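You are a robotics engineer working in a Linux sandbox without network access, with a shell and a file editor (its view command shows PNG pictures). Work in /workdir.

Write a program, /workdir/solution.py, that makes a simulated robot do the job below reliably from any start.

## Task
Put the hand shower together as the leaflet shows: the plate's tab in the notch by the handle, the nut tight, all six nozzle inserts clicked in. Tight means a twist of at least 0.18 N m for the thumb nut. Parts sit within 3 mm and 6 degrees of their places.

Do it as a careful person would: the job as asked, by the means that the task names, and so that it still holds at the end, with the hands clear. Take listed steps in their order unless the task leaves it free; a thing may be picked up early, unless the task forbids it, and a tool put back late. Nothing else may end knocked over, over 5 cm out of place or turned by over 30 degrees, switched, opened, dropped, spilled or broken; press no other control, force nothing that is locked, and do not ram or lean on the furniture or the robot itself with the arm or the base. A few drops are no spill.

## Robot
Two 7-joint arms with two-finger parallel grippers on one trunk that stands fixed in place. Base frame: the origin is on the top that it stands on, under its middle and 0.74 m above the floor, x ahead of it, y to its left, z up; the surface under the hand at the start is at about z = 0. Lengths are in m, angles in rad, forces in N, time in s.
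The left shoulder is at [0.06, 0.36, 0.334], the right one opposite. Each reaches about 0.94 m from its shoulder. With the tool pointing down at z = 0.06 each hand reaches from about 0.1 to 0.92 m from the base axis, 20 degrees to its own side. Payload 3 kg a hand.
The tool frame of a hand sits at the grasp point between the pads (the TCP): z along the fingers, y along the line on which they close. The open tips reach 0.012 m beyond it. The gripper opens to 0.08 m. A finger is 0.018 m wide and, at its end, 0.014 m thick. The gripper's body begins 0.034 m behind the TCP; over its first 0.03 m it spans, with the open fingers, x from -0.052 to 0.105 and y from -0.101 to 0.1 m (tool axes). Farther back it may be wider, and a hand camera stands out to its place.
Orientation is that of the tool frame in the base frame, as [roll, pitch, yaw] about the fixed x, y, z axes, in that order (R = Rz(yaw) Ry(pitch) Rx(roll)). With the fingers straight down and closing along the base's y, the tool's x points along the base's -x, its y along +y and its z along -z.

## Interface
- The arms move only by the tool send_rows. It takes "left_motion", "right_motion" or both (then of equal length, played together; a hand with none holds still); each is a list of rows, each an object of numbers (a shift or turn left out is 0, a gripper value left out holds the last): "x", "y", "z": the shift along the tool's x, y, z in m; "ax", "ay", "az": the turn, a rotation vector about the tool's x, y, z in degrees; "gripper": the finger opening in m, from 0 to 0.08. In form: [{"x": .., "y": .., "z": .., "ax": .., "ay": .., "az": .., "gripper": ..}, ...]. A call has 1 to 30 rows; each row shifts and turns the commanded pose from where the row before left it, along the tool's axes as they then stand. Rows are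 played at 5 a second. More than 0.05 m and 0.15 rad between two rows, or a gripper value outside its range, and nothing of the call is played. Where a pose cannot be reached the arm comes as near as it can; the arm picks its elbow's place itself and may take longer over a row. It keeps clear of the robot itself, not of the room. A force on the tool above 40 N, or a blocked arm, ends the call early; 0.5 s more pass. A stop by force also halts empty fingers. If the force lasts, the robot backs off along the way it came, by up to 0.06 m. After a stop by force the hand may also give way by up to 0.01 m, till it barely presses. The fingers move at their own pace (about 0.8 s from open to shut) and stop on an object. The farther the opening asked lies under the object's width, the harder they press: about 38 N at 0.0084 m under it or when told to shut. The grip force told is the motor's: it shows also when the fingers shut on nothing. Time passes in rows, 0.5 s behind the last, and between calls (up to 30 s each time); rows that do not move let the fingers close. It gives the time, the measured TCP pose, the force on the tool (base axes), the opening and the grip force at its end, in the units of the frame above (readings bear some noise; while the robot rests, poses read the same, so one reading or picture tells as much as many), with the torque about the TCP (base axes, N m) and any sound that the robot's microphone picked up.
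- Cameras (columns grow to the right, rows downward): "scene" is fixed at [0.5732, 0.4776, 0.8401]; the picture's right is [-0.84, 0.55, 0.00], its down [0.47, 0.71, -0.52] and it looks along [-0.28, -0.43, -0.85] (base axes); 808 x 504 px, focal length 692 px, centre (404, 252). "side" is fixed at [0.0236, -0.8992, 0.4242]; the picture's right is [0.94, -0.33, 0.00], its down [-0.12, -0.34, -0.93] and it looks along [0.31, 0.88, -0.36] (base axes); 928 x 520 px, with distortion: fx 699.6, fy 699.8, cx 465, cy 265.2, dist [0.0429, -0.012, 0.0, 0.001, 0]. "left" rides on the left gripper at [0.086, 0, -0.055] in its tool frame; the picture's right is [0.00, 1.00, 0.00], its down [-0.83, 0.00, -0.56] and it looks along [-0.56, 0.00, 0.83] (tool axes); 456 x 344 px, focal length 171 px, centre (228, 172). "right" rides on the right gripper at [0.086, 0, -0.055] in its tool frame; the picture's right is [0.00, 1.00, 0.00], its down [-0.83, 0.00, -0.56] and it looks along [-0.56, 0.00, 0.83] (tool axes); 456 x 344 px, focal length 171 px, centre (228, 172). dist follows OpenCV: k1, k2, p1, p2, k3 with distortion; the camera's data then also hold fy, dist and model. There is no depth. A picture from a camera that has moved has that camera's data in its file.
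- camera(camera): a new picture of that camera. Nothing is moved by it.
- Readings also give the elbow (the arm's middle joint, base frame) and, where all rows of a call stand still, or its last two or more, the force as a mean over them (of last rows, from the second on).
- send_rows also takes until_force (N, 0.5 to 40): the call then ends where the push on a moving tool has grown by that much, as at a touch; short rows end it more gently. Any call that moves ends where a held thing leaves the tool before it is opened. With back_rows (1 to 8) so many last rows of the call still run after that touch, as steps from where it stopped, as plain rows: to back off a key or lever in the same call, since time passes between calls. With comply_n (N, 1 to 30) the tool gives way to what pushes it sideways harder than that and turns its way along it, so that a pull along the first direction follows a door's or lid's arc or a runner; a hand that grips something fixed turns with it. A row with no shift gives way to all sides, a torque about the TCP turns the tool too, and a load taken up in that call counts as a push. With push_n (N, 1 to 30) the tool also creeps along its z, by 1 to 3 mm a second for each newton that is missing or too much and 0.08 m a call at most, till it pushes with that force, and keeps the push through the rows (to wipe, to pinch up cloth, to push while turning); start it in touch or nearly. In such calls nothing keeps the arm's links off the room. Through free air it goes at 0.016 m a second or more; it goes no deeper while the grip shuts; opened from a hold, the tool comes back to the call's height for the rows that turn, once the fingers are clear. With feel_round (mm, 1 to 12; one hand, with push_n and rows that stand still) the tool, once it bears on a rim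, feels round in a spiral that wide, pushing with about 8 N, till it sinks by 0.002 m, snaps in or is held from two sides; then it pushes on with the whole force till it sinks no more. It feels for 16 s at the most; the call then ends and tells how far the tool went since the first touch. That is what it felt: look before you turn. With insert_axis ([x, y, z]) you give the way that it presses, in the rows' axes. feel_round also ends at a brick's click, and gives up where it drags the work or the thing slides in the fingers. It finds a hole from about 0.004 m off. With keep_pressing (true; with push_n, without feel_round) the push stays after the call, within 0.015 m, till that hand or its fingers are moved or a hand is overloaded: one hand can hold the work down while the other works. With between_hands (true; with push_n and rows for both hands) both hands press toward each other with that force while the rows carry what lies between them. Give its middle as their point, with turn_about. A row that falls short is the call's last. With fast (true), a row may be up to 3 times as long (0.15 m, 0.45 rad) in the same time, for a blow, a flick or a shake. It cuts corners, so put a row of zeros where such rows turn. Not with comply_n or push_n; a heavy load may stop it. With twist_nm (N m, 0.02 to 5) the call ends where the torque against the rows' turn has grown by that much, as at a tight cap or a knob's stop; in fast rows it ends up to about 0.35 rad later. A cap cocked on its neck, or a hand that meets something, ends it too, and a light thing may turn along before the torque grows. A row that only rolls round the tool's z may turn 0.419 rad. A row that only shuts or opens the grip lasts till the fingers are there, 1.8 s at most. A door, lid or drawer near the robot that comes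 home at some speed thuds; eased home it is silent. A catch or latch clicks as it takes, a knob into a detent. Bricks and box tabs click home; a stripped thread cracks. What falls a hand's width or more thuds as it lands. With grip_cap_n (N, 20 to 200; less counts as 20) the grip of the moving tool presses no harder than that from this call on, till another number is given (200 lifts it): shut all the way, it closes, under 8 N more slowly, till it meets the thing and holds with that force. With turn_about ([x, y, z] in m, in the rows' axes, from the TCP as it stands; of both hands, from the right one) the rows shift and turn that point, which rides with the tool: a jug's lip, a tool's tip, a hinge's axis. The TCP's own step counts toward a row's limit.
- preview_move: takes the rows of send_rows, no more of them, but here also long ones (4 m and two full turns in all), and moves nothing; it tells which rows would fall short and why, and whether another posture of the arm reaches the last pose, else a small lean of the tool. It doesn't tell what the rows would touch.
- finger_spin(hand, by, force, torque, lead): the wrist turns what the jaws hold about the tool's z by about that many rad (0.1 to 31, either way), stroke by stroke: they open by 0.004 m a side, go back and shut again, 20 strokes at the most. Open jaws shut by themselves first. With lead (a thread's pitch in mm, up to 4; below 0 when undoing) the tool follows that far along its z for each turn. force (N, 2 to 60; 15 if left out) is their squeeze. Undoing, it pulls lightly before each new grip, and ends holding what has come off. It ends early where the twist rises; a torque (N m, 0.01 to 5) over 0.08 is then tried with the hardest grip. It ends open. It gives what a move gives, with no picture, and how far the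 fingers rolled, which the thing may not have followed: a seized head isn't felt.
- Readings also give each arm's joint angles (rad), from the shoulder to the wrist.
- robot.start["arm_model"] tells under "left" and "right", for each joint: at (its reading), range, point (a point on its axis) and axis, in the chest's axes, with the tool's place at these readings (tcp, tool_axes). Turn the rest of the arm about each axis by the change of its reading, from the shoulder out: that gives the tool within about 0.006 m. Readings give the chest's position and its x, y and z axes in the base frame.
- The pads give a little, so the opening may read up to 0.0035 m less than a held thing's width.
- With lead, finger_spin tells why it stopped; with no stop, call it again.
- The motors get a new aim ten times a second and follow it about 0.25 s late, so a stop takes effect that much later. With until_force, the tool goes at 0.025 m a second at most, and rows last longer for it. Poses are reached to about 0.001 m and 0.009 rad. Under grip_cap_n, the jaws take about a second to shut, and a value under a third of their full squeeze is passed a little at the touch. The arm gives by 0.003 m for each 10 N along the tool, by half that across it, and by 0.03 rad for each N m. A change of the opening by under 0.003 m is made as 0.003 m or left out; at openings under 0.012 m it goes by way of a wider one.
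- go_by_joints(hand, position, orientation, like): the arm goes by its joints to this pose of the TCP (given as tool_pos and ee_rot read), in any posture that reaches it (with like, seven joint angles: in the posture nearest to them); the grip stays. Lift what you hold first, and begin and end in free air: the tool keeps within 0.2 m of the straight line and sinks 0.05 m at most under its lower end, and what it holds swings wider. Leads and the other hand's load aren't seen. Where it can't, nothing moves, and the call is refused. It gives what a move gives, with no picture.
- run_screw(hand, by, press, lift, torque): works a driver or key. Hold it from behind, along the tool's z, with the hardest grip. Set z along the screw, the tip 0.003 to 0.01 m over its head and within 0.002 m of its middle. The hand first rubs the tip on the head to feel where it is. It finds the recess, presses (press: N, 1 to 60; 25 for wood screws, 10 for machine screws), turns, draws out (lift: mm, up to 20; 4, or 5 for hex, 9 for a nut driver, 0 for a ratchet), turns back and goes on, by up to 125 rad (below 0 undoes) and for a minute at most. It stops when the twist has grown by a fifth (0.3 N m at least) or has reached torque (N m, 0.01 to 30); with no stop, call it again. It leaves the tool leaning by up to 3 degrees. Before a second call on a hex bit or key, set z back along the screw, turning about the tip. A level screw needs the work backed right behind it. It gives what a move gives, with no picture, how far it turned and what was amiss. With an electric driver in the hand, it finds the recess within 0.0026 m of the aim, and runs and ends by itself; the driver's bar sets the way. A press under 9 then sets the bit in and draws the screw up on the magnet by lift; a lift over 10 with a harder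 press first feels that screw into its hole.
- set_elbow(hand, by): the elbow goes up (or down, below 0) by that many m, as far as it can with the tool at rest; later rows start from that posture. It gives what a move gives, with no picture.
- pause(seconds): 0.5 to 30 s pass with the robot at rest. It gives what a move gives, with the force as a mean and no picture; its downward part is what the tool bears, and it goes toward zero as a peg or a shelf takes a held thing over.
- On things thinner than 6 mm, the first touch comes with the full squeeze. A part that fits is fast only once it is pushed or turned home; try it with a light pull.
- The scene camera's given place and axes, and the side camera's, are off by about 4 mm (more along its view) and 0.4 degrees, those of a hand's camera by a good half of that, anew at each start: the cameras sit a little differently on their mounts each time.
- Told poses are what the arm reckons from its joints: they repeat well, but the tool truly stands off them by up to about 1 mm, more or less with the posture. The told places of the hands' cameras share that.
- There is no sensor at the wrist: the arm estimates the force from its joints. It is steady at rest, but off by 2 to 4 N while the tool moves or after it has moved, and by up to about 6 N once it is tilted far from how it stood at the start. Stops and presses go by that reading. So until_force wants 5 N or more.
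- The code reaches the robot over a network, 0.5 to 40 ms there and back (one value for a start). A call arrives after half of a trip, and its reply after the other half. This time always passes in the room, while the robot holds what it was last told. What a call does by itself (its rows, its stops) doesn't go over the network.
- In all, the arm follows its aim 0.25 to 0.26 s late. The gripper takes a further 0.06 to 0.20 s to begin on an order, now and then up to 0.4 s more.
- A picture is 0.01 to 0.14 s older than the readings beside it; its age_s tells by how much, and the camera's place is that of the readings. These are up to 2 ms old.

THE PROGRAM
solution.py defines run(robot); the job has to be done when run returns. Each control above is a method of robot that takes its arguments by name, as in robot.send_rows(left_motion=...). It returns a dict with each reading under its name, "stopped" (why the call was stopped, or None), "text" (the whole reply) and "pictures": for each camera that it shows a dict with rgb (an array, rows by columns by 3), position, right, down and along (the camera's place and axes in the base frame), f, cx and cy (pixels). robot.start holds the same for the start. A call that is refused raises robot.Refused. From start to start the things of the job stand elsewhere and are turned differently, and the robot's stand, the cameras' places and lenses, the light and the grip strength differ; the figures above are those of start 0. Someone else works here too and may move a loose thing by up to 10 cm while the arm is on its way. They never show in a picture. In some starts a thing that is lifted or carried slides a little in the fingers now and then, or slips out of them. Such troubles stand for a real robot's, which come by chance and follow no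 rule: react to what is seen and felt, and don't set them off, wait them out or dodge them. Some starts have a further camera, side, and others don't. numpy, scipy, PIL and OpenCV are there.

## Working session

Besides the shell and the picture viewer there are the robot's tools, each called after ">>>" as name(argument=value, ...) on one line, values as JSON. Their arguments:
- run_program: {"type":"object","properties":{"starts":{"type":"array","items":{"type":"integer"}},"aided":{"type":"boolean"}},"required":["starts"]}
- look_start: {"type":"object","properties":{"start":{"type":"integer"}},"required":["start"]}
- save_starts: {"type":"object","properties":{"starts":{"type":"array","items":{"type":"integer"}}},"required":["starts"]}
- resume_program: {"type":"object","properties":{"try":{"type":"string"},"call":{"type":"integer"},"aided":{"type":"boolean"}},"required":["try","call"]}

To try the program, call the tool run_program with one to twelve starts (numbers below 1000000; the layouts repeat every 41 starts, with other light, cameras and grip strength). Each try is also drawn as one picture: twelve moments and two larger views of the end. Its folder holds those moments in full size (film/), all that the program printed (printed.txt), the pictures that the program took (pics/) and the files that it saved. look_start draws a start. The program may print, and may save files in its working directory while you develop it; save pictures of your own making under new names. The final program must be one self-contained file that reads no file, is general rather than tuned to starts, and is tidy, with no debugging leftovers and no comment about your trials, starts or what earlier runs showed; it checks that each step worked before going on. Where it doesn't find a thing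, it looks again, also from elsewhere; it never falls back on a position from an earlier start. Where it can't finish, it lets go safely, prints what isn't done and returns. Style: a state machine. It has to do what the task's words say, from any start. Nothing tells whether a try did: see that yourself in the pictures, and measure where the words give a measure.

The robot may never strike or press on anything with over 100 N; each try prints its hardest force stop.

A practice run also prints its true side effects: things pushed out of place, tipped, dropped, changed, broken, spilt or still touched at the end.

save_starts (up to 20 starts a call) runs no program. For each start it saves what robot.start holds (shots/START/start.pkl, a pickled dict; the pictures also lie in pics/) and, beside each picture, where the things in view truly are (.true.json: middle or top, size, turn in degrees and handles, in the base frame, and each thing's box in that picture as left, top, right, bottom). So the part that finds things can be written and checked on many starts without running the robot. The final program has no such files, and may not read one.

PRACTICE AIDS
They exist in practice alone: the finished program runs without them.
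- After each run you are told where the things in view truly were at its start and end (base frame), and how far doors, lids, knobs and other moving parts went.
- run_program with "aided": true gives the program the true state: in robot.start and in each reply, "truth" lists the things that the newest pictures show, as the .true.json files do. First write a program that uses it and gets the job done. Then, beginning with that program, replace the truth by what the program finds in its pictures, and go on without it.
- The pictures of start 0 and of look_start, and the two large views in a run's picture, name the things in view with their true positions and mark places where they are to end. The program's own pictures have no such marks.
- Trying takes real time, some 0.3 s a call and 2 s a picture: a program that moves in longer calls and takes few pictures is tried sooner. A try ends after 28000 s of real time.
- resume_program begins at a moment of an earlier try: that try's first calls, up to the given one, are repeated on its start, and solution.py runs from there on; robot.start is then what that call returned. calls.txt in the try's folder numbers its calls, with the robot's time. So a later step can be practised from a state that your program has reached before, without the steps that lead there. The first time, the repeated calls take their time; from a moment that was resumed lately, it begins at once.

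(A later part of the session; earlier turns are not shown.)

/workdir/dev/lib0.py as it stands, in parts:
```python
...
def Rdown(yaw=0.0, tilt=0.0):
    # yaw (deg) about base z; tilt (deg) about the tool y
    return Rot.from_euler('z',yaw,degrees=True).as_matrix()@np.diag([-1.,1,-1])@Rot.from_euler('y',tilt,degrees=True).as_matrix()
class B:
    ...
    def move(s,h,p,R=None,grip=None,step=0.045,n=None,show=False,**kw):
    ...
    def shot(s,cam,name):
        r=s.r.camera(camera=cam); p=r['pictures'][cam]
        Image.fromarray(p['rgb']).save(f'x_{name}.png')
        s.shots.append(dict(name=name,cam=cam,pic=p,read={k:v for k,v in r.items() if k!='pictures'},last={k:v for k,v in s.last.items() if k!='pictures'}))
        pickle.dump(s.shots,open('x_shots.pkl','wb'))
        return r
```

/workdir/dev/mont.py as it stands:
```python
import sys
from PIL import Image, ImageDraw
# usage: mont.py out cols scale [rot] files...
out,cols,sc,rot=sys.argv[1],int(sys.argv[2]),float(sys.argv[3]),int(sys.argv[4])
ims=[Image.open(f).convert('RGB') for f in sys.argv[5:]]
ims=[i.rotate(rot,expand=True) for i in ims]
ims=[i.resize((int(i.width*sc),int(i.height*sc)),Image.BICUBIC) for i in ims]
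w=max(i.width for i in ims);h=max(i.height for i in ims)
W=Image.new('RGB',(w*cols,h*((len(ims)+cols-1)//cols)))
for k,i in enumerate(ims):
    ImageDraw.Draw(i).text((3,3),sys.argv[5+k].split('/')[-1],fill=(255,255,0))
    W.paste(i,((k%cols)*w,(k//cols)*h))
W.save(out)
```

View /workdir/dev/m.png

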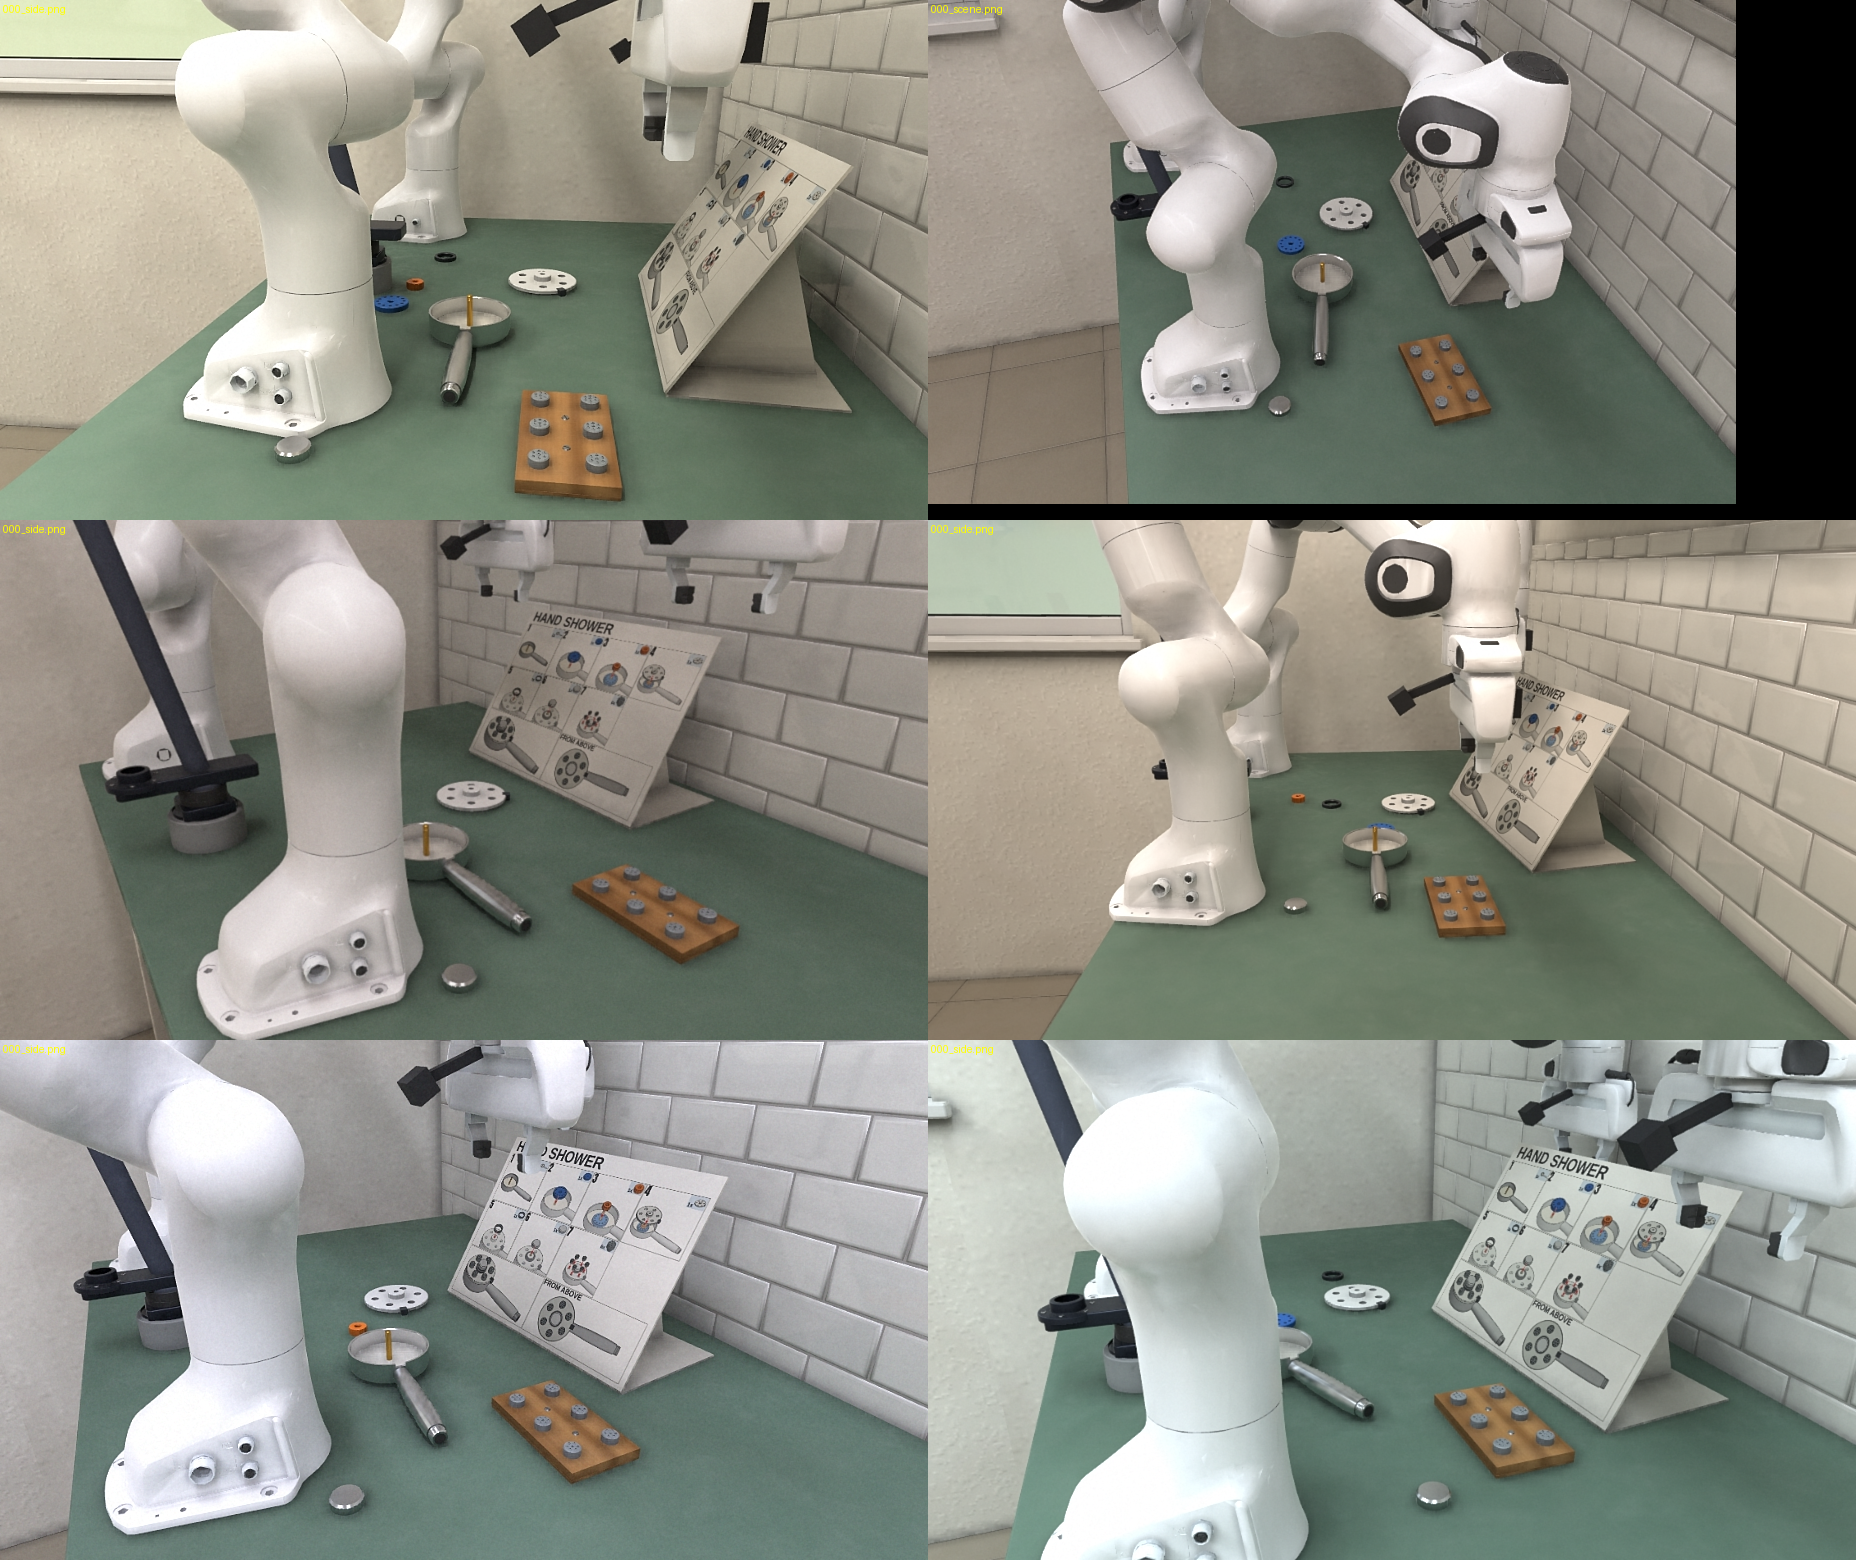

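```bash
cd /workdir; cat > dev/kin0.py <<'E'
import numpy as np
from scipy.spatial.transform import Rotation as Rot
RANGE=np.array([[-2.86234, 2.86234], [-1.72788, 1.72788], [-2.86234, 2.86234], [0.10472, 3.03687], [-2.86234, 2.86234], [-0.57596, 3.12414], [-3.64774, 2.07694]])
SH={'right':np.array([.06,-.36,.334]),'left':np.array([.06,.36,.334])}
SG={'right':np.ones(7),'left':np.array([-1,1,-1,1,-1,1,-1.])}
def Rz(a): c,s=np.cos(a),np.sin(a); return np.array([[c,-s,0],[s,c,0],[0,0,1]])
def Ry(a): c,s=np.cos(a),np.sin(a); return np.array([[c,0,s],[0,1,0],[-s,0,c]])
def fk(h,q):
    q=np.array(q)*SG[h]; S=SH[h]
    R1=Rz(q[0]);R2=R1@Ry(q[1]);R3=R2@Rz(q[2]);E=S+R3@[.0825,0,.316]
    R4=R3@Ry(q[3]);W=E+R4@[-.0825,0,.384];R5=R4@Rz(q[4]);R6=R5@Ry(q[5]);O=W+R6@[-.088,0,0]
    R7=R6@Rz(q[6]);p=O+R7@[0,0,.207]
    return p,R7,dict(S=S,E=E,W=W,O=O,R1=R1,R2=R2,R3=R3,R4=R4,R5=R5,R6=R6)
def ik(h,p,R,q7):
    sg=SG[h];S=SH[h];R6=R@Rz(-q7*sg[6]);W=p-.207*R[:,2]+.088*R6[:,0];v=W-S;d=np.linalg.norm(v)
    a=np.hypot(.0825,.316);b=np.hypot(.0825,.384);c=(d*d-a*a-b*b)/(2*a*b)
    if abs(c)>1:return []
    q4=np.arccos(c)+np.arctan2(.0825,.316)+np.arctan2(.0825,.384)
    w4=Ry(-q4)@[.0825,0,.316]+[-.0825,0,.384]
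    v6=R6.T@v;r=np.hypot(v6[0],v6[2])
    if r<abs(w4[2]):return []
    out=[]
    for s in(1,-1):
        q6=np.arctan2(-v6[0],v6[2])+s*np.arccos(w4[2]/r)
        q6=(q6+1.5)%(2*np.pi)-1.5
        v5=Ry(q6)@v6;q5=-np.arctan2(v5[1]*np.sign(w4[0]),v5[0]*np.sign(w4[0]))
        R3=R6@Ry(-q6)@Rz(-q5)@Ry(-q4)
        for t in(1,-1):
            q2=t*np.arccos(np.clip(R3[2,2],-1,1));q1=np.arctan2(t*R3[1,2],t*R3[0,2]);q3=np.arctan2(t*R3[2,1],-t*R3[2,0])
            q=np.array([q1,q2,q3,q4,q5,q6,q7*sg[6]])*sg
            if np.all(q>RANGE[:,0])and np.all(q<RANGE[:,1]):out.append(q)
    return out
def allik(h,p,R,step=0.05):
    return [q for q7 in np.arange(-3.6,2.07,step) for q in ik(h,np.array(p),R,q7)]
def margin(q): return np.minimum(q-RANGE[:,0],RANGE[:,1]-q)
E
cat > dev/t1.py <<'E'
import sys;sys.path.insert(0,'/workdir/dev')
from kin0 import *
from lib0 import Rdown
np.set_printoptions(precision=3,suppress=True,linewidth=200)
print(fk('right',[-0.33615, -0.3543, 0.02391, 2.57104, 0.00995, 0.92398, -0.31992])[:2])
print(fk('left',[0.47333, 0.49724, 0.02985, 1.58214, -0.01606, 1.06238, 0.50737])[:2])
print(fk('right',[-0.595, -0.848, 1.906, 2.752, 1.524, 0.789, -0.056])[0],[0.259, -0.0948, 0.0465])
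for r in(0.12,0.14,0.16,0.18,0.2,0.22,0.24,0.26,0.3):
  for z,tilt in((0.013,0),(0.05,0),(0.15,0),(0.013,10),(0.013,20)):
    R=Rdown(180,-tilt);p=[.06+r,-.36,z]
    Q=allik('right',p,R)
    if Q:
        q=max(Q,key=lambda q:margin(q).min()); print(r,z,tilt,R[:,2],len(Q),q,margin(q).min().round(2),np.abs(fk('right',q)[0]-p).max()<1e-6,fk('right',q)[2]['E'])
    else: print(r,z,tilt,'none')
E
python3 dev/t1.py
```

```text
(array([ 0.452, -0.487,  0.287]), array([[-1.   , -0.   ,  0.001],
       [-0.   ,  1.   , -0.001],
       [-0.001, -0.001, -1.   ]]))
(array([0.663, 0.032, 0.251]), array([[-1.,  0., -0.],
       [ 0.,  1., -0.],
       [ 0., -0., -1.]]))
[ 0.259 -0.095  0.046] [0.259, -0.0948, 0.0465]
0.12 0.013 0 [ 0.  0. -1.] 30 [ 0.475  0.303 -0.179  2.99   2.792  0.156  0.65 ] 0.05 True [ 0.219 -0.294  0.611]
0.12 0.05 0 [ 0.  0. -1.] 6 [ 0.172  0.102  0.037  3.027  2.851 -0.013  0.5  ] 0.01 True [ 0.172 -0.337  0.64 ]
0.12 0.15 0 none
0.12 0.013 10 [-0.174  0.    -0.985] 46 [ 0.055  0.391  0.156  2.876  2.697 -0.055  0.65 ] 0.16 True [ 0.255 -0.336  0.595]
0.12 0.013 20 [-0.342  0.    -0.94 ] 76 [ 0.223  0.526 -0.38   2.766 -2.593 -0.269 -0.7  ] 0.27 True [ 0.286 -0.34   0.569]
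0.14 0.013 0 [ 0.  0. -1.] 52 [ 0.4    0.309 -0.136  2.938  2.759  0.111  0.65 ] 0.1 True [ 0.225 -0.303  0.61 ]
0.14 0.05 0 [ 0.  0. -1.] 26 [ 0.087  0.126  0.12   2.974  2.797 -0.045  0.55 ] 0.06 True [ 0.18  -0.34   0.637]
0.14 0.15 0 [ 0.  0. -1.] 28 [-2.523  0.38   2.704  3.006  2.811 -0.506  0.5  ] 0.03 True [ 0.041 -0.416  0.655]
0.14 0.013 10 [-0.174  0.    -0.985] 56 [-0.011  0.402  0.214  2.829  2.637 -0.103  0.7  ] 0.21 True [ 0.258 -0.345  0.593]
0.14 0.013 20 [-0.342  0.    -0.94 ] 72 [-0.279  0.547  0.422  2.713  2.574 -0.323  0.7  ] 0.25 True [ 0.289 -0.39   0.565]
0.16 0.013 0 [ 0.  0. -1.] 70 [ 0.353  0.319 -0.098  2.89   2.7    0.072  0.7  ] 0.15 True [ 0.229 -0.306  0.608]
0.16 0.05 0 [ 0.  0. -1.] 38 [ 0.006  0.152  0.197  2.922  2.741 -0.076  0.6  ] 0.11 True [ 0.188 -0.343  0.634]
0.16 0.15 0 [ 0.  0. -1.] 36 [ 2.433  0.326 -2.602  2.946 -2.793 -0.503 -0.5  ] 0.07 True [ 0.062 -0.306  0.656]
0.16 0.013 10 [-0.174  0.    -0.985] 72 [-0.085  0.419  0.281  2.781  2.576 -0.152  0.75 ] 0.26 True [ 0.262 -0.354  0.59 ]
0.16 0.013 20 [-0.342  0.    -0.94 ] 72 [-0.278  0.562  0.394  2.644  2.641 -0.367  0.6  ] 0.21 True [ 0.293 -0.393  0.561]
0.18 0.013 0 [ 0.  0. -1.] 80 [ 0.295  0.33  -0.05   2.841  2.639  0.033  0.75 ] 0.2 True [ 0.234 -0.311  0.606]
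0.18 0.05 0 [ 0.  0. -1.] 48 [-0.072  0.18   0.272  2.87   2.685 -0.109  0.65 ] 0.17 True [ 0.196 -0.348  0.631]
0.18 0.15 0 [ 0.  0. -1.] 40 [-2.311  0.281  2.47   2.886  2.777 -0.506  0.5  ] 0.07 True [ 0.081 -0.414  0.656]
0.18 0.013 10 [-0.174  0.    -0.985] 80 [ 0.154  0.442 -0.332  2.725 -2.552 -0.203 -0.75 ] 0.31 True [ 0.267 -0.355  0.586]
0.18 0.013 20 [-0.342  0.    -0.94 ] 78 [-0.288  0.581  0.389  2.58   2.669 -0.411  0.55 ] 0.17 True [ 0.296 -0.397  0.556]
0.2 0.013 0 [ 0.  0. -1.] 92 [-0.205  0.347 -0.017  2.785 -2.612 -0.011 -0.75 ] 0.25 True [ 0.241 -0.399  0.603]
0.2 0.05 0 [ 0.  0. -1.] 58 [-0.148  0.211  0.344  2.817  2.626 -0.144  0.7  ] 0.22 True [ 0.205 -0.353  0.627]
0.2 0.15 0 [ 0.  0. -1.] 36 [-2.15   0.246  2.301  2.825  2.763 -0.513  0.5  ] 0.06 True [ 0.099 -0.413  0.654]
0.2 0.013 10 [-0.174  0.    -0.985] 97 [-0.217  0.469  0.381  2.668  2.53  -0.253  0.75 ] 0.32 True [ 0.273 -0.375  0.581]
0.2 0.013 20 [-0.342  0.    -0.94 ] 92 [-2.045  1.57   1.127  2.912 -1.734  1.693 -2.25 ] 0.12 True [-0.018 -0.675  0.299]
0.22 0.013 0 [ 0.  0. -1.] 102 [ 0.134  0.364  0.081  2.735  2.55  -0.052  0.8  ] 0.3 True [ 0.247 -0.328  0.6  ]
0.22 0.05 0 [ 0.  0. -1.] 94 [-0.223  0.245  0.416  2.765  2.566 -0.181  0.75 ] 0.27 True [ 0.213 -0.361  0.622]
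0.22 0.15 0 [ 0.  0. -1.] 32 [-1.997  0.203  2.128  2.759  2.789 -0.518  0.45 ] 0.06 True [ 0.115 -0.408  0.652]
0.22 0.013 10 [-0.174  0.    -0.985] 96 [-0.252  0.497  0.396  2.602  2.552 -0.299  0.7  ] 0.28 True [ 0.279 -0.383  0.575]
0.22 0.013 20 [-0.342  0.    -0.94 ] 85 [-1.658  0.901  1.134  2.858 -1.395  0.999 -2.25 ] 0.18 True [ 0.111 -0.635  0.503]
0.24 0.013 0 [ 0.  0. -1.] 124 [ 0.055  0.386  0.153  2.685  2.486 -0.094  0.85 ] 0.35 True [ 0.253 -0.337  0.596]
0.24 0.05 0 [ 0.  0. -1.] 100 [-0.297  0.282  0.487  2.712  2.504 -0.221  0.8  ] 0.32 True [ 0.222 -0.369  0.617]
0.24 0.15 0 [ 0.  0. -1.] 32 [-1.746  0.19   1.873  2.696  2.777 -0.532  0.45 ] 0.04 True [ 0.131 -0.409  0.649]
0.24 0.013 10 [-0.174  0.    -0.985] 107 [-0.251  0.523  0.37   2.528  2.621 -0.339  0.6  ] 0.24 True [ 0.285 -0.387  0.569]
0.24 0.013 20 [-0.342  0.    -0.94 ] 72 [-1.639  0.973  1.151  2.803 -1.387  1.066 -2.25 ] 0.23 True [ 0.116 -0.645  0.484]
0.26 0.013 0 [ 0.  0. -1.] 142 [-0.032  0.411  0.234  2.634  2.419 -0.141  0.9  ] 0.4 True [ 0.26  -0.347  0.592]
0.26 0.05 0 [ 0.  0. -1.] 106 [-0.321  0.321  0.49   2.644  2.523 -0.259  0.75 ] 0.32 True [ 0.232 -0.376  0.611]
0.26 0.15 0 [ 0.  0. -1.] 26 [-1.484  0.17   1.595  2.629  2.808 -0.542  0.4  ] 0.03 True [ 0.147 -0.404  0.646]
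0.26 0.013 10 [-0.174  0.    -0.985] 104 [-1.866  1.359  1.18   2.839 -1.736  1.354 -2.2  ] 0.2 True [ 0.041 -0.684  0.37 ]
0.26 0.013 20 [-0.342  0.    -0.94 ] 53 [-1.62   1.046  1.167  2.746 -1.385  1.133 -2.25 ] 0.29 True [ 0.121 -0.653  0.464]
0.3 0.013 0 [ 0.  0. -1.] 119 [-0.159  0.482  0.311  2.488  2.497 -0.238  0.75 ] 0.34 True [ 0.277 -0.369  0.578]
0.3 0.05 0 [ 0.  0. -1.] 123 [ 0.308  0.392 -0.436  2.497 -2.617 -0.328 -0.6  ] 0.25 True [ 0.251 -0.336  0.598]
0.3 0.15 0 [ 0.  0. -1.] 52 [-2.014  1.39   1.691  2.906 -1.411  1.423 -2.25 ] 0.13 True [ 0.002 -0.674  0.401]
0.3 0.013 10 [-0.174  0.    -0.985] 95 [-1.752  1.38   1.213  2.726 -1.676  1.353 -2.2  ] 0.31 True [ 0.079 -0.685  0.365]
0.3 0.013 20 [-0.342  0.    -0.94 ] 49 [-1.583  1.206  1.202  2.629 -1.398  1.279 -2.25 ] 0.41 True [ 0.133 -0.667  0.419]
```

```bash
cd /workdir; cat dev/lib0.py dev/kin0.py > solution.py; cat >> solution.py <<'E'
np.set_printoptions(precision=3,suppress=True,linewidth=200)
def eul(R): return [float(a) for a in Rot.from_matrix(R).as_euler('xyz')]
def radial(az,tilt,yaw=180):
    return Rz(np.radians(az))@Ry(np.radians(tilt))@Rdown(yaw)
def at(az,r,z): a=np.radians(az); return np.array([.06+r*np.cos(a),-.36+r*np.sin(a),z])
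def prev(b,h,p,R):
    rows=b.rows(h,p,R,n=8)
    r=b.r.preview_move(**{h+'_motion':rows})
    return r
def goj(b,h,p,R,like=None):
    kw={} if like is None else dict(like=[float(a) for a in like])
    try:
        r=b.r.go_by_joints(hand=h,position=[float(a) for a in p],orientation=eul(R),**kw)
    except b.r.Refused as e:
        print('REFUSED',e); return False
    b.last=r; b.cmd[h]=(np.array(p),R); print('goj',r[h+'_joint angles'],'like',like,'err',(np.array(r[h+'_tool_pos'])-p)*1e3,r['t'],r['text'].split('\n')[-1]); return True
def run(robot):
    b=B(robot)
    b.move('left',[0.45,0.25,0.36])
    r=prev(b,'right',at(-60,0.14,0.02),radial(-60,10)); print(r)
    r=prev(b,'right',[0.22,-0.234,0.05],Rdown(0)); print(r['text'])
    r=prev(b,'right',[0.22,-0.234,0.05],Rdown(90)); print(r['text'])
    b.move('right',at(-50,0.40,0.2))
    p=at(-50,0.26,0.09);R=radial(-50,0)
    Q=[q for q in allik('right',p,R) if q[4]>2 and abs(q[2])<1]
    q=max(Q,key=lambda q:margin(q).min())
    goj(b,'right',p,R,q); print(b.last['text'])
    b.shot('right','a');b.shot('side','a_side')
    for az in(-89,-65,-45,-3):
        for r in(0.117,0.14,0.17):
            for tilt in(0,10,20):
                rows=b.rows('right',at(az,r+0.1,0.06),radial(az,tilt),n=4); c=b.cmd['right']; b.cmd['right']=(at(az,r+0.1,0.06),radial(az,tilt))
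                rows+=b.rows('right',at(az,r,0.015),radial(az,tilt),n=10); b.cmd['right']=c
                print(az,r,tilt,robot.preview_move(right_motion=rows)['text'])
E
```

```text
(no output)
```

>>> run_program(starts=[13])

```text
start 13: the program ran to its end; ended at 9 s after 44 calls; force stops 0; side effects: none; picture: runs/006_start13/film.png
truly, at the start (base frame, m): shower body middle [0.2, -0.243, 0.028], turned -90.0 degrees; flow disc middle [0.069, -0.083, 0.005], turned -110.0 degrees; rotor middle [0.089, 0.004, 0.006], turned -87.0 degrees; face plate middle [0.298, 0.043, 0.01], turned -58.0 degrees; spray ring middle [0.115, 0.167, 0.004], turned -88.0 degrees; nozzle insert middle [0.299, -0.375, 0.015], turned -90.0 degrees; nozzle insert middle [0.299, -0.43, 0.015], turned -90.0 degrees; nozzle insert middle [0.299, -0.485, 0.015], turned -90.0 degrees; nozzle insert middle [0.351, -0.375, 0.015], turned -90.0 degrees; nozzle insert middle [0.351, -0.43, 0.015], turned -90.0 degrees; nozzle insert middle [0.351, -0.485, 0.015], turned -90.0 degrees; thumb nut middle [0.063, -0.478, 0.006], turned -52.0 degrees; leaflet middle [0.544, -0.113, 0.133], turned -93.0 degrees
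truly, at the end (base frame, m): shower body middle [0.2, -0.243, 0.028], turned -90.0 degrees; flow disc middle [0.069, -0.083, 0.005], turned -110.0 degrees; rotor middle [0.089, 0.004, 0.006], turned -87.0 degrees; face plate middle [0.298, 0.043, 0.01], turned -58.0 degrees; spray ring middle [0.115, 0.167, 0.004], turned -88.0 degrees; nozzle insert middle [0.299, -0.375, 0.015], turned -90.0 degrees; nozzle insert middle [0.299, -0.43, 0.015], turned -90.0 degrees; nozzle insert middle [0.299, -0.485, 0.015], turned -90.0 degrees; nozzle insert middle [0.351, -0.375, 0.015], turned -90.0 degrees; nozzle insert middle [0.351, -0.43, 0.015], turned -90.0 degrees; nozzle insert middle [0.351, -0.485, 0.015], turned -90.0 degrees; thumb nut middle [0.063, -0.478, 0.006], turned -52.0 degrees
11 m and 0.0 rad; no clear posture reaches the last pose from here; it does with the tool turned by [0.192, 0.192, 0.0] rad about the base axes)
-45 0.14 0 right hand would fall short: row 14 (row 14: the arm would meet the robot's body; short by 0.008 m and 0.0 rad; no clear posture reaches the last pose from here; it does with the tool turned by [0.0, 0.262, 0.0] rad about the base axes)
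-45 0.14 10 every row is in reach
-45 0.14 20 right hand would fall short: row 4 (row 4: joint 5, 6 at its end (1 is at the shoulder); short by 0.004 m and 0.052 rad; another posture of the arm reaches the last pose)
-45 0.17 0 every row is in reach
-45 0.17 10 every row is in reach
-45 0.17 20 right hand would fall short: row 4 (row 4: joint 5, 6 at its end (1 is at the shoulder); short by 0.008 m and 0.087 rad; another posture of the arm reaches the last pose)
-3 0.117 0 right hand would fall short: row 11, 12, 13, 14 (row 11: the arm would meet the robot's body; short by 0.007 m and 0.0 rad; no clear posture reaches the last pose from here)
-3 0.117 10 right hand would fall short: row 12, 13, 14 (row 12: the arm would meet the robot's body; short by 0.01 m and 0.0 rad; no clear posture reaches the last pose from here; it does with the tool turned by [0.035, 0.524, 0.0] rad about the base axes)
-3 0.117 20 right hand would fall short: row 13, 14 (row 13: the arm would meet the robot's body; short by 0.01 m and 0.0 rad; no clear posture reaches the last pose from here; it does with the tool turned by [-0.332, 0.384, 0.122] rad about the base axes)
-3 0.14 0 right hand would fall short: row 13, 14 (row 13: the arm would meet the robot's body; short by 0.004 m and 0.0 rad; no clear posture reaches the last pose from here; it does with the tool turned by [0.017, 0.262, 0.0] rad about the base axes)
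-3 0.14 10 right hand would fall short: row 14 (row 14: the arm would meet the robot's body; short by 0.006 m and 0.0 rad; no clear posture reaches the last pose from here; it does with the tool turned by [-0.175, 0.192, 0.035] rad about the base axes)
-3 0.14 20 right hand would fall short: row 4 (row 4: joint 5, 6 at its end (1 is at the shoulder); short by 0.017 m and 0.07 rad; another posture of the arm reaches the last pose)
-3 0.17 0 every row is in reach
-3 0.17 10 every row is in reach
-3 0.17 20 right hand would fall short: row 4, 5, 6 (row 4: joint 5, 6 at its end (1 is at the shoulder); short by 0.045 m and 0.175 rad; another posture of the arm reaches the last pose)
```

```bash
cd /workdir; cat runs/006_start13/printed.txt | cut -c1-330; python3 dev/mont.py dev/m.png 2 1 0 runs/006_start13/x_a.png runs/006_start13/x_a_side.png
```

```text
left to [0.45 0.25 0.36] err mm [ 0.2  0.5 -0.3] deg [0. 0. 0.] F [-0.2, -0.5, 0.2] w 0.08 stop None t 2.7 []
{'stopped': None, 'text': 'right hand would fall short: row 5, 6, 7, 8 (row 5: joint 2, 4 at its end (1 is at the shoulder); short by 0.038 m and 0.209 rad; another posture of the arm reaches the last pose)', 'right hand would fall short': 'row 5, 6, 7, 8 (row 5: joint 2, 4 at its end (1 is at the shoulder); short by 0.038 m and
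right hand would fall short: row 4, 5, 6, 7, 8 (row 4: the arm would meet the robot's body; short by 0.039 m and 0.0 rad; another posture of the arm reaches the last pose)
right hand would fall short: row 4, 5, 6, 7, 8 (row 4: the arm would meet the robot's body; short by 0.039 m and 0.157 rad; another posture of the arm reaches the last pose)
right to [ 0.317 -0.666  0.2  ] err mm [-0.4  0.1  0.3] deg [ 0.17  0.   -0.01] F [-0.8, 0.3, 0.4] w 0.08 stop None t 4.2 []
goj [-1.555, 0.236, 0.815, 2.642, 2.667, -0.374, 0.569] like [-1.563  0.24   0.833  2.645  2.64  -0.376  0.6  ] err [-0.225  0.172  0.3  ] 8.6 chest axes: [[1.0, 0.0, 0.0], [0.0, 1.0, 0.0], [0.0, 0.0, 1.0]]
t: 8.6
left_tool_pos: [0.4502, 0.249, 0.3596]
left_ee_rot: [3.142, 0.0, 3.142]
left_force: [-0.1, 0.2, 0.3]
left_wrist_torque: [0.02, -0.19, 0.0]
left_width: 0.08
left_finger_force: 0.0
left_joint angles: [0.429, -0.463, -0.138, 2.464, -0.068, 1.136, 0.335]
left_elbow: [0.0031, 0.399, 0.6529]
right_tool_pos: [0.2269, -0.559, 0.0903]
right_ee_rot: [-3.138, 0.0, -0.876]
right_force: [0.5, -0.7, -0.4]
right_wrist_torque: [0.01, -0.1, -0.2]
right_width: 0.08
right_finger_force: 0.1
right_joint angles: [-1.555, 0.236, 0.815, 2.642, 2.667, -0.374, 0.569]
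right_elbow: [0.1219, -0.488, 0.6279]
chest position: [-0.0001, 0.0001, 0.3339]
chest axes: [[1.0, 0.0, 0.0], [0.0, 1.0, 0.0], [0.0, 0.0, 1.0]]
-89 0.117 0 right hand would fall short: row 12, 13, 14 (row 12: the arm would meet the robot's body; short by 0.006 m and 0.0 rad; no clear posture reaches the last pose from here; it does with the tool turned by [0.524, 0.017, 0.0] rad about the base axes)
-89 0.117 10 right hand would fall short: row 13, 14 (row 13: the arm would meet the robot's body; short by 0.008 m and 0.0 rad; no clear posture reaches the last pose from here; it does with the tool turned by [0.367, 0.367, 0.07] rad about the base axes)
-89 0.117 20 right hand would fall short: row 14 (row 14: the arm would meet the robot's body; short by 0.008 m and 0.0 rad; no clear posture reaches the last pose from here; it does with the tool turned by [0.175, 0.175, 0.07] rad about the base axes)
-89 0.14 0 right hand would fall short: row 14 (row 14: the arm would meet the robot's body; short by 0.003 m and 0.0 rad; no clear posture reaches the last pose from here; it does with the tool turned by [0.175, 0.192, 0.0] rad about the base axes)
-89 0.14 10 every row is in reach
-89 0.14 20 right hand would fall short: row 4 (row 4: joint 5, 6 at its end (1 is at the shoulder); short by 0.017 m and 0.087 rad; another posture of the arm reaches the last pose)
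-89 0.17 0 every row is in reach
-89 0.17 10 every row is in reach
-89 0.17 20 right hand would fall short: row 4, 5, 6 (row 4: joint 5, 6 at its end (1 is at the shoulder); short by 0.041 m and 0.175 rad; another posture of the arm reaches the last pose)
-65 0.117 0 right hand would fall short: row 12, 13, 14 (row 12: the arm would meet the robot's body; short by 0.01 m and 0.0 rad; no clear posture reaches the last pose from here; it does with the tool turned by [0.471, 0.227, 0.0] rad about the base axes)
-65 0.117 10 right hand would fall short: row 13, 14 (row 13: the arm would meet the robot's body; short by 0.011 m and 0.0 rad; no clear posture reaches the last pose from here; it does with the tool turned by [0.175, 0.489, 0.07] rad about the base axes)
-65 0.117 20 right hand would fall short: row 14 (row 14: the arm would meet the robot's body; short by 0.011 m and 0.0 rad; no clear posture reaches the last pose from here; it does with the tool turned by [0.087, 0.244, 0.07] rad about the base axes)
-65 0.14 0 right hand would fall short: row 14 (row 14: the arm would meet the robot's body; short by 0.006 m and 0.0 rad; no clear posture reaches the last pose from here; it does with the tool turned by [0.087, 0.244, 0.0] rad about the base axes)
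-65 0.14 10 every row is in reach
-65 0.14 20 right hand would fall short: row 4 (row 4: joint 5, 6 at its end (1 is at the shoulder); short by 0.009 m and 0.052 rad; another posture of the arm reaches the last pose)
-65 0.17 0 every row is in reach
-65 0.17 10 every row is in reach
-65 0.17 20 right hand would fall short: row 4 (row 4: joint 5, 6 at its end (1 is at the shoulder); short by 0.019 m and 0.122 rad; another posture of the arm reaches the last pose)
-45 0.117 0 right hand would fall short: row 12, 13, 14 (row 12: the arm would meet the robot's body; short by 0.011 m and 0.0 rad; no clear posture reaches the last pose from here)
-45 0.117 10 right hand would fall short: row 13, 14 (row 13: the arm would meet the robot's body; short by 0.011 m and 0.0 rad; no clear posture reaches the last pose from here; it does with the tool turned by [0.367, 0.367, 0.0] rad about the base axes)
-45 0.117 20 right hand would fall short: row 14 (row 14: the arm would meet the robot's body; short by 0.011 m and 0.0 rad; no clear posture reaches the last pose from here; it does with the tool turned by [0.192, 0.192, 0.0] rad about the base axes)
-45 0.14 0 right hand would fall short: row 14 (row 14: the arm would meet the robot's body; short by 0.008 m and 0.0 rad; no clear posture reaches the last pose from here; it does with the tool turned by [0.0, 0.262, 0.0] rad about the base axes)
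-45 0.14 10 every row is in reach
-45 0.14 20 right hand would fall short: row 4 (row 4: joint 5, 6 at its end (1 is at the shoulder); short by 0.004 m and 0.052 rad; another posture of the arm reaches the last pose)
-45 0.17 0 every row is in reach
-45 0.17 10 every row is in reach
-45 0.17 20 right hand would fall short: row 4 (row 4: joint 5, 6 at its end (1 is at the shoulder); short by 0.008 m and 0.087 rad; another posture of the arm reaches the last pose)
-3 0.117 0 right hand would fall short: row 11, 12, 13, 14 (row 11: the arm would meet the robot's body; short by 0.007 m and 0.0 rad; no clear posture reaches the last pose from here)
-3 0.117 10 right hand would fall short: row 12, 13, 14 (row 12: the arm would meet the robot's body; short by 0.01 m and 0.0 rad; no clear posture reaches the last pose from here; it does with the tool turned by [0.035, 0.524, 0.0] rad about the base axes)
-3 0.117 20 right hand would fall short: row 13, 14 (row 13: the arm would meet the robot's body; short by 0.01 m and 0.0 rad; no clear posture reaches the last pose from here; it does with the tool turned by [-0.332, 0.384, 0.122] rad about the base axes)
-3 0.14 0 right hand would fall short: row 13, 14 (row 13: the arm would meet the robot's body; short by 0.004 m and 0.0 rad; no clear posture reaches the last pose from here; it does with the tool turned by [0.017, 0.262, 0.0] rad about the base axes)
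-3 0.14 10 right hand would fall short: row 14 (row 14: the arm would meet the robot's body; short by 0.006 m and 0.0 rad; no clear posture reaches the last pose from here; it does with the tool turned by [-0.175, 0.192, 0.035] rad about the base axes)
-3 0.14 20 right hand would fall short: row 4 (row 4: joint 5, 6 at its end (1 is at the shoulder); short by 0.017 m and 0.07 rad; another posture of the arm reaches the last pose)
-3 0.17 0 every row is in reach
-3 0.17 10 every row is in reach
-3 0.17 20 right hand would fall short: row 4, 5, 6 (row 4: joint 5, 6 at its end (1 is at the shoulder); short by 0.045 m and 0.175 rad; another posture of the arm reaches the last pose)
```

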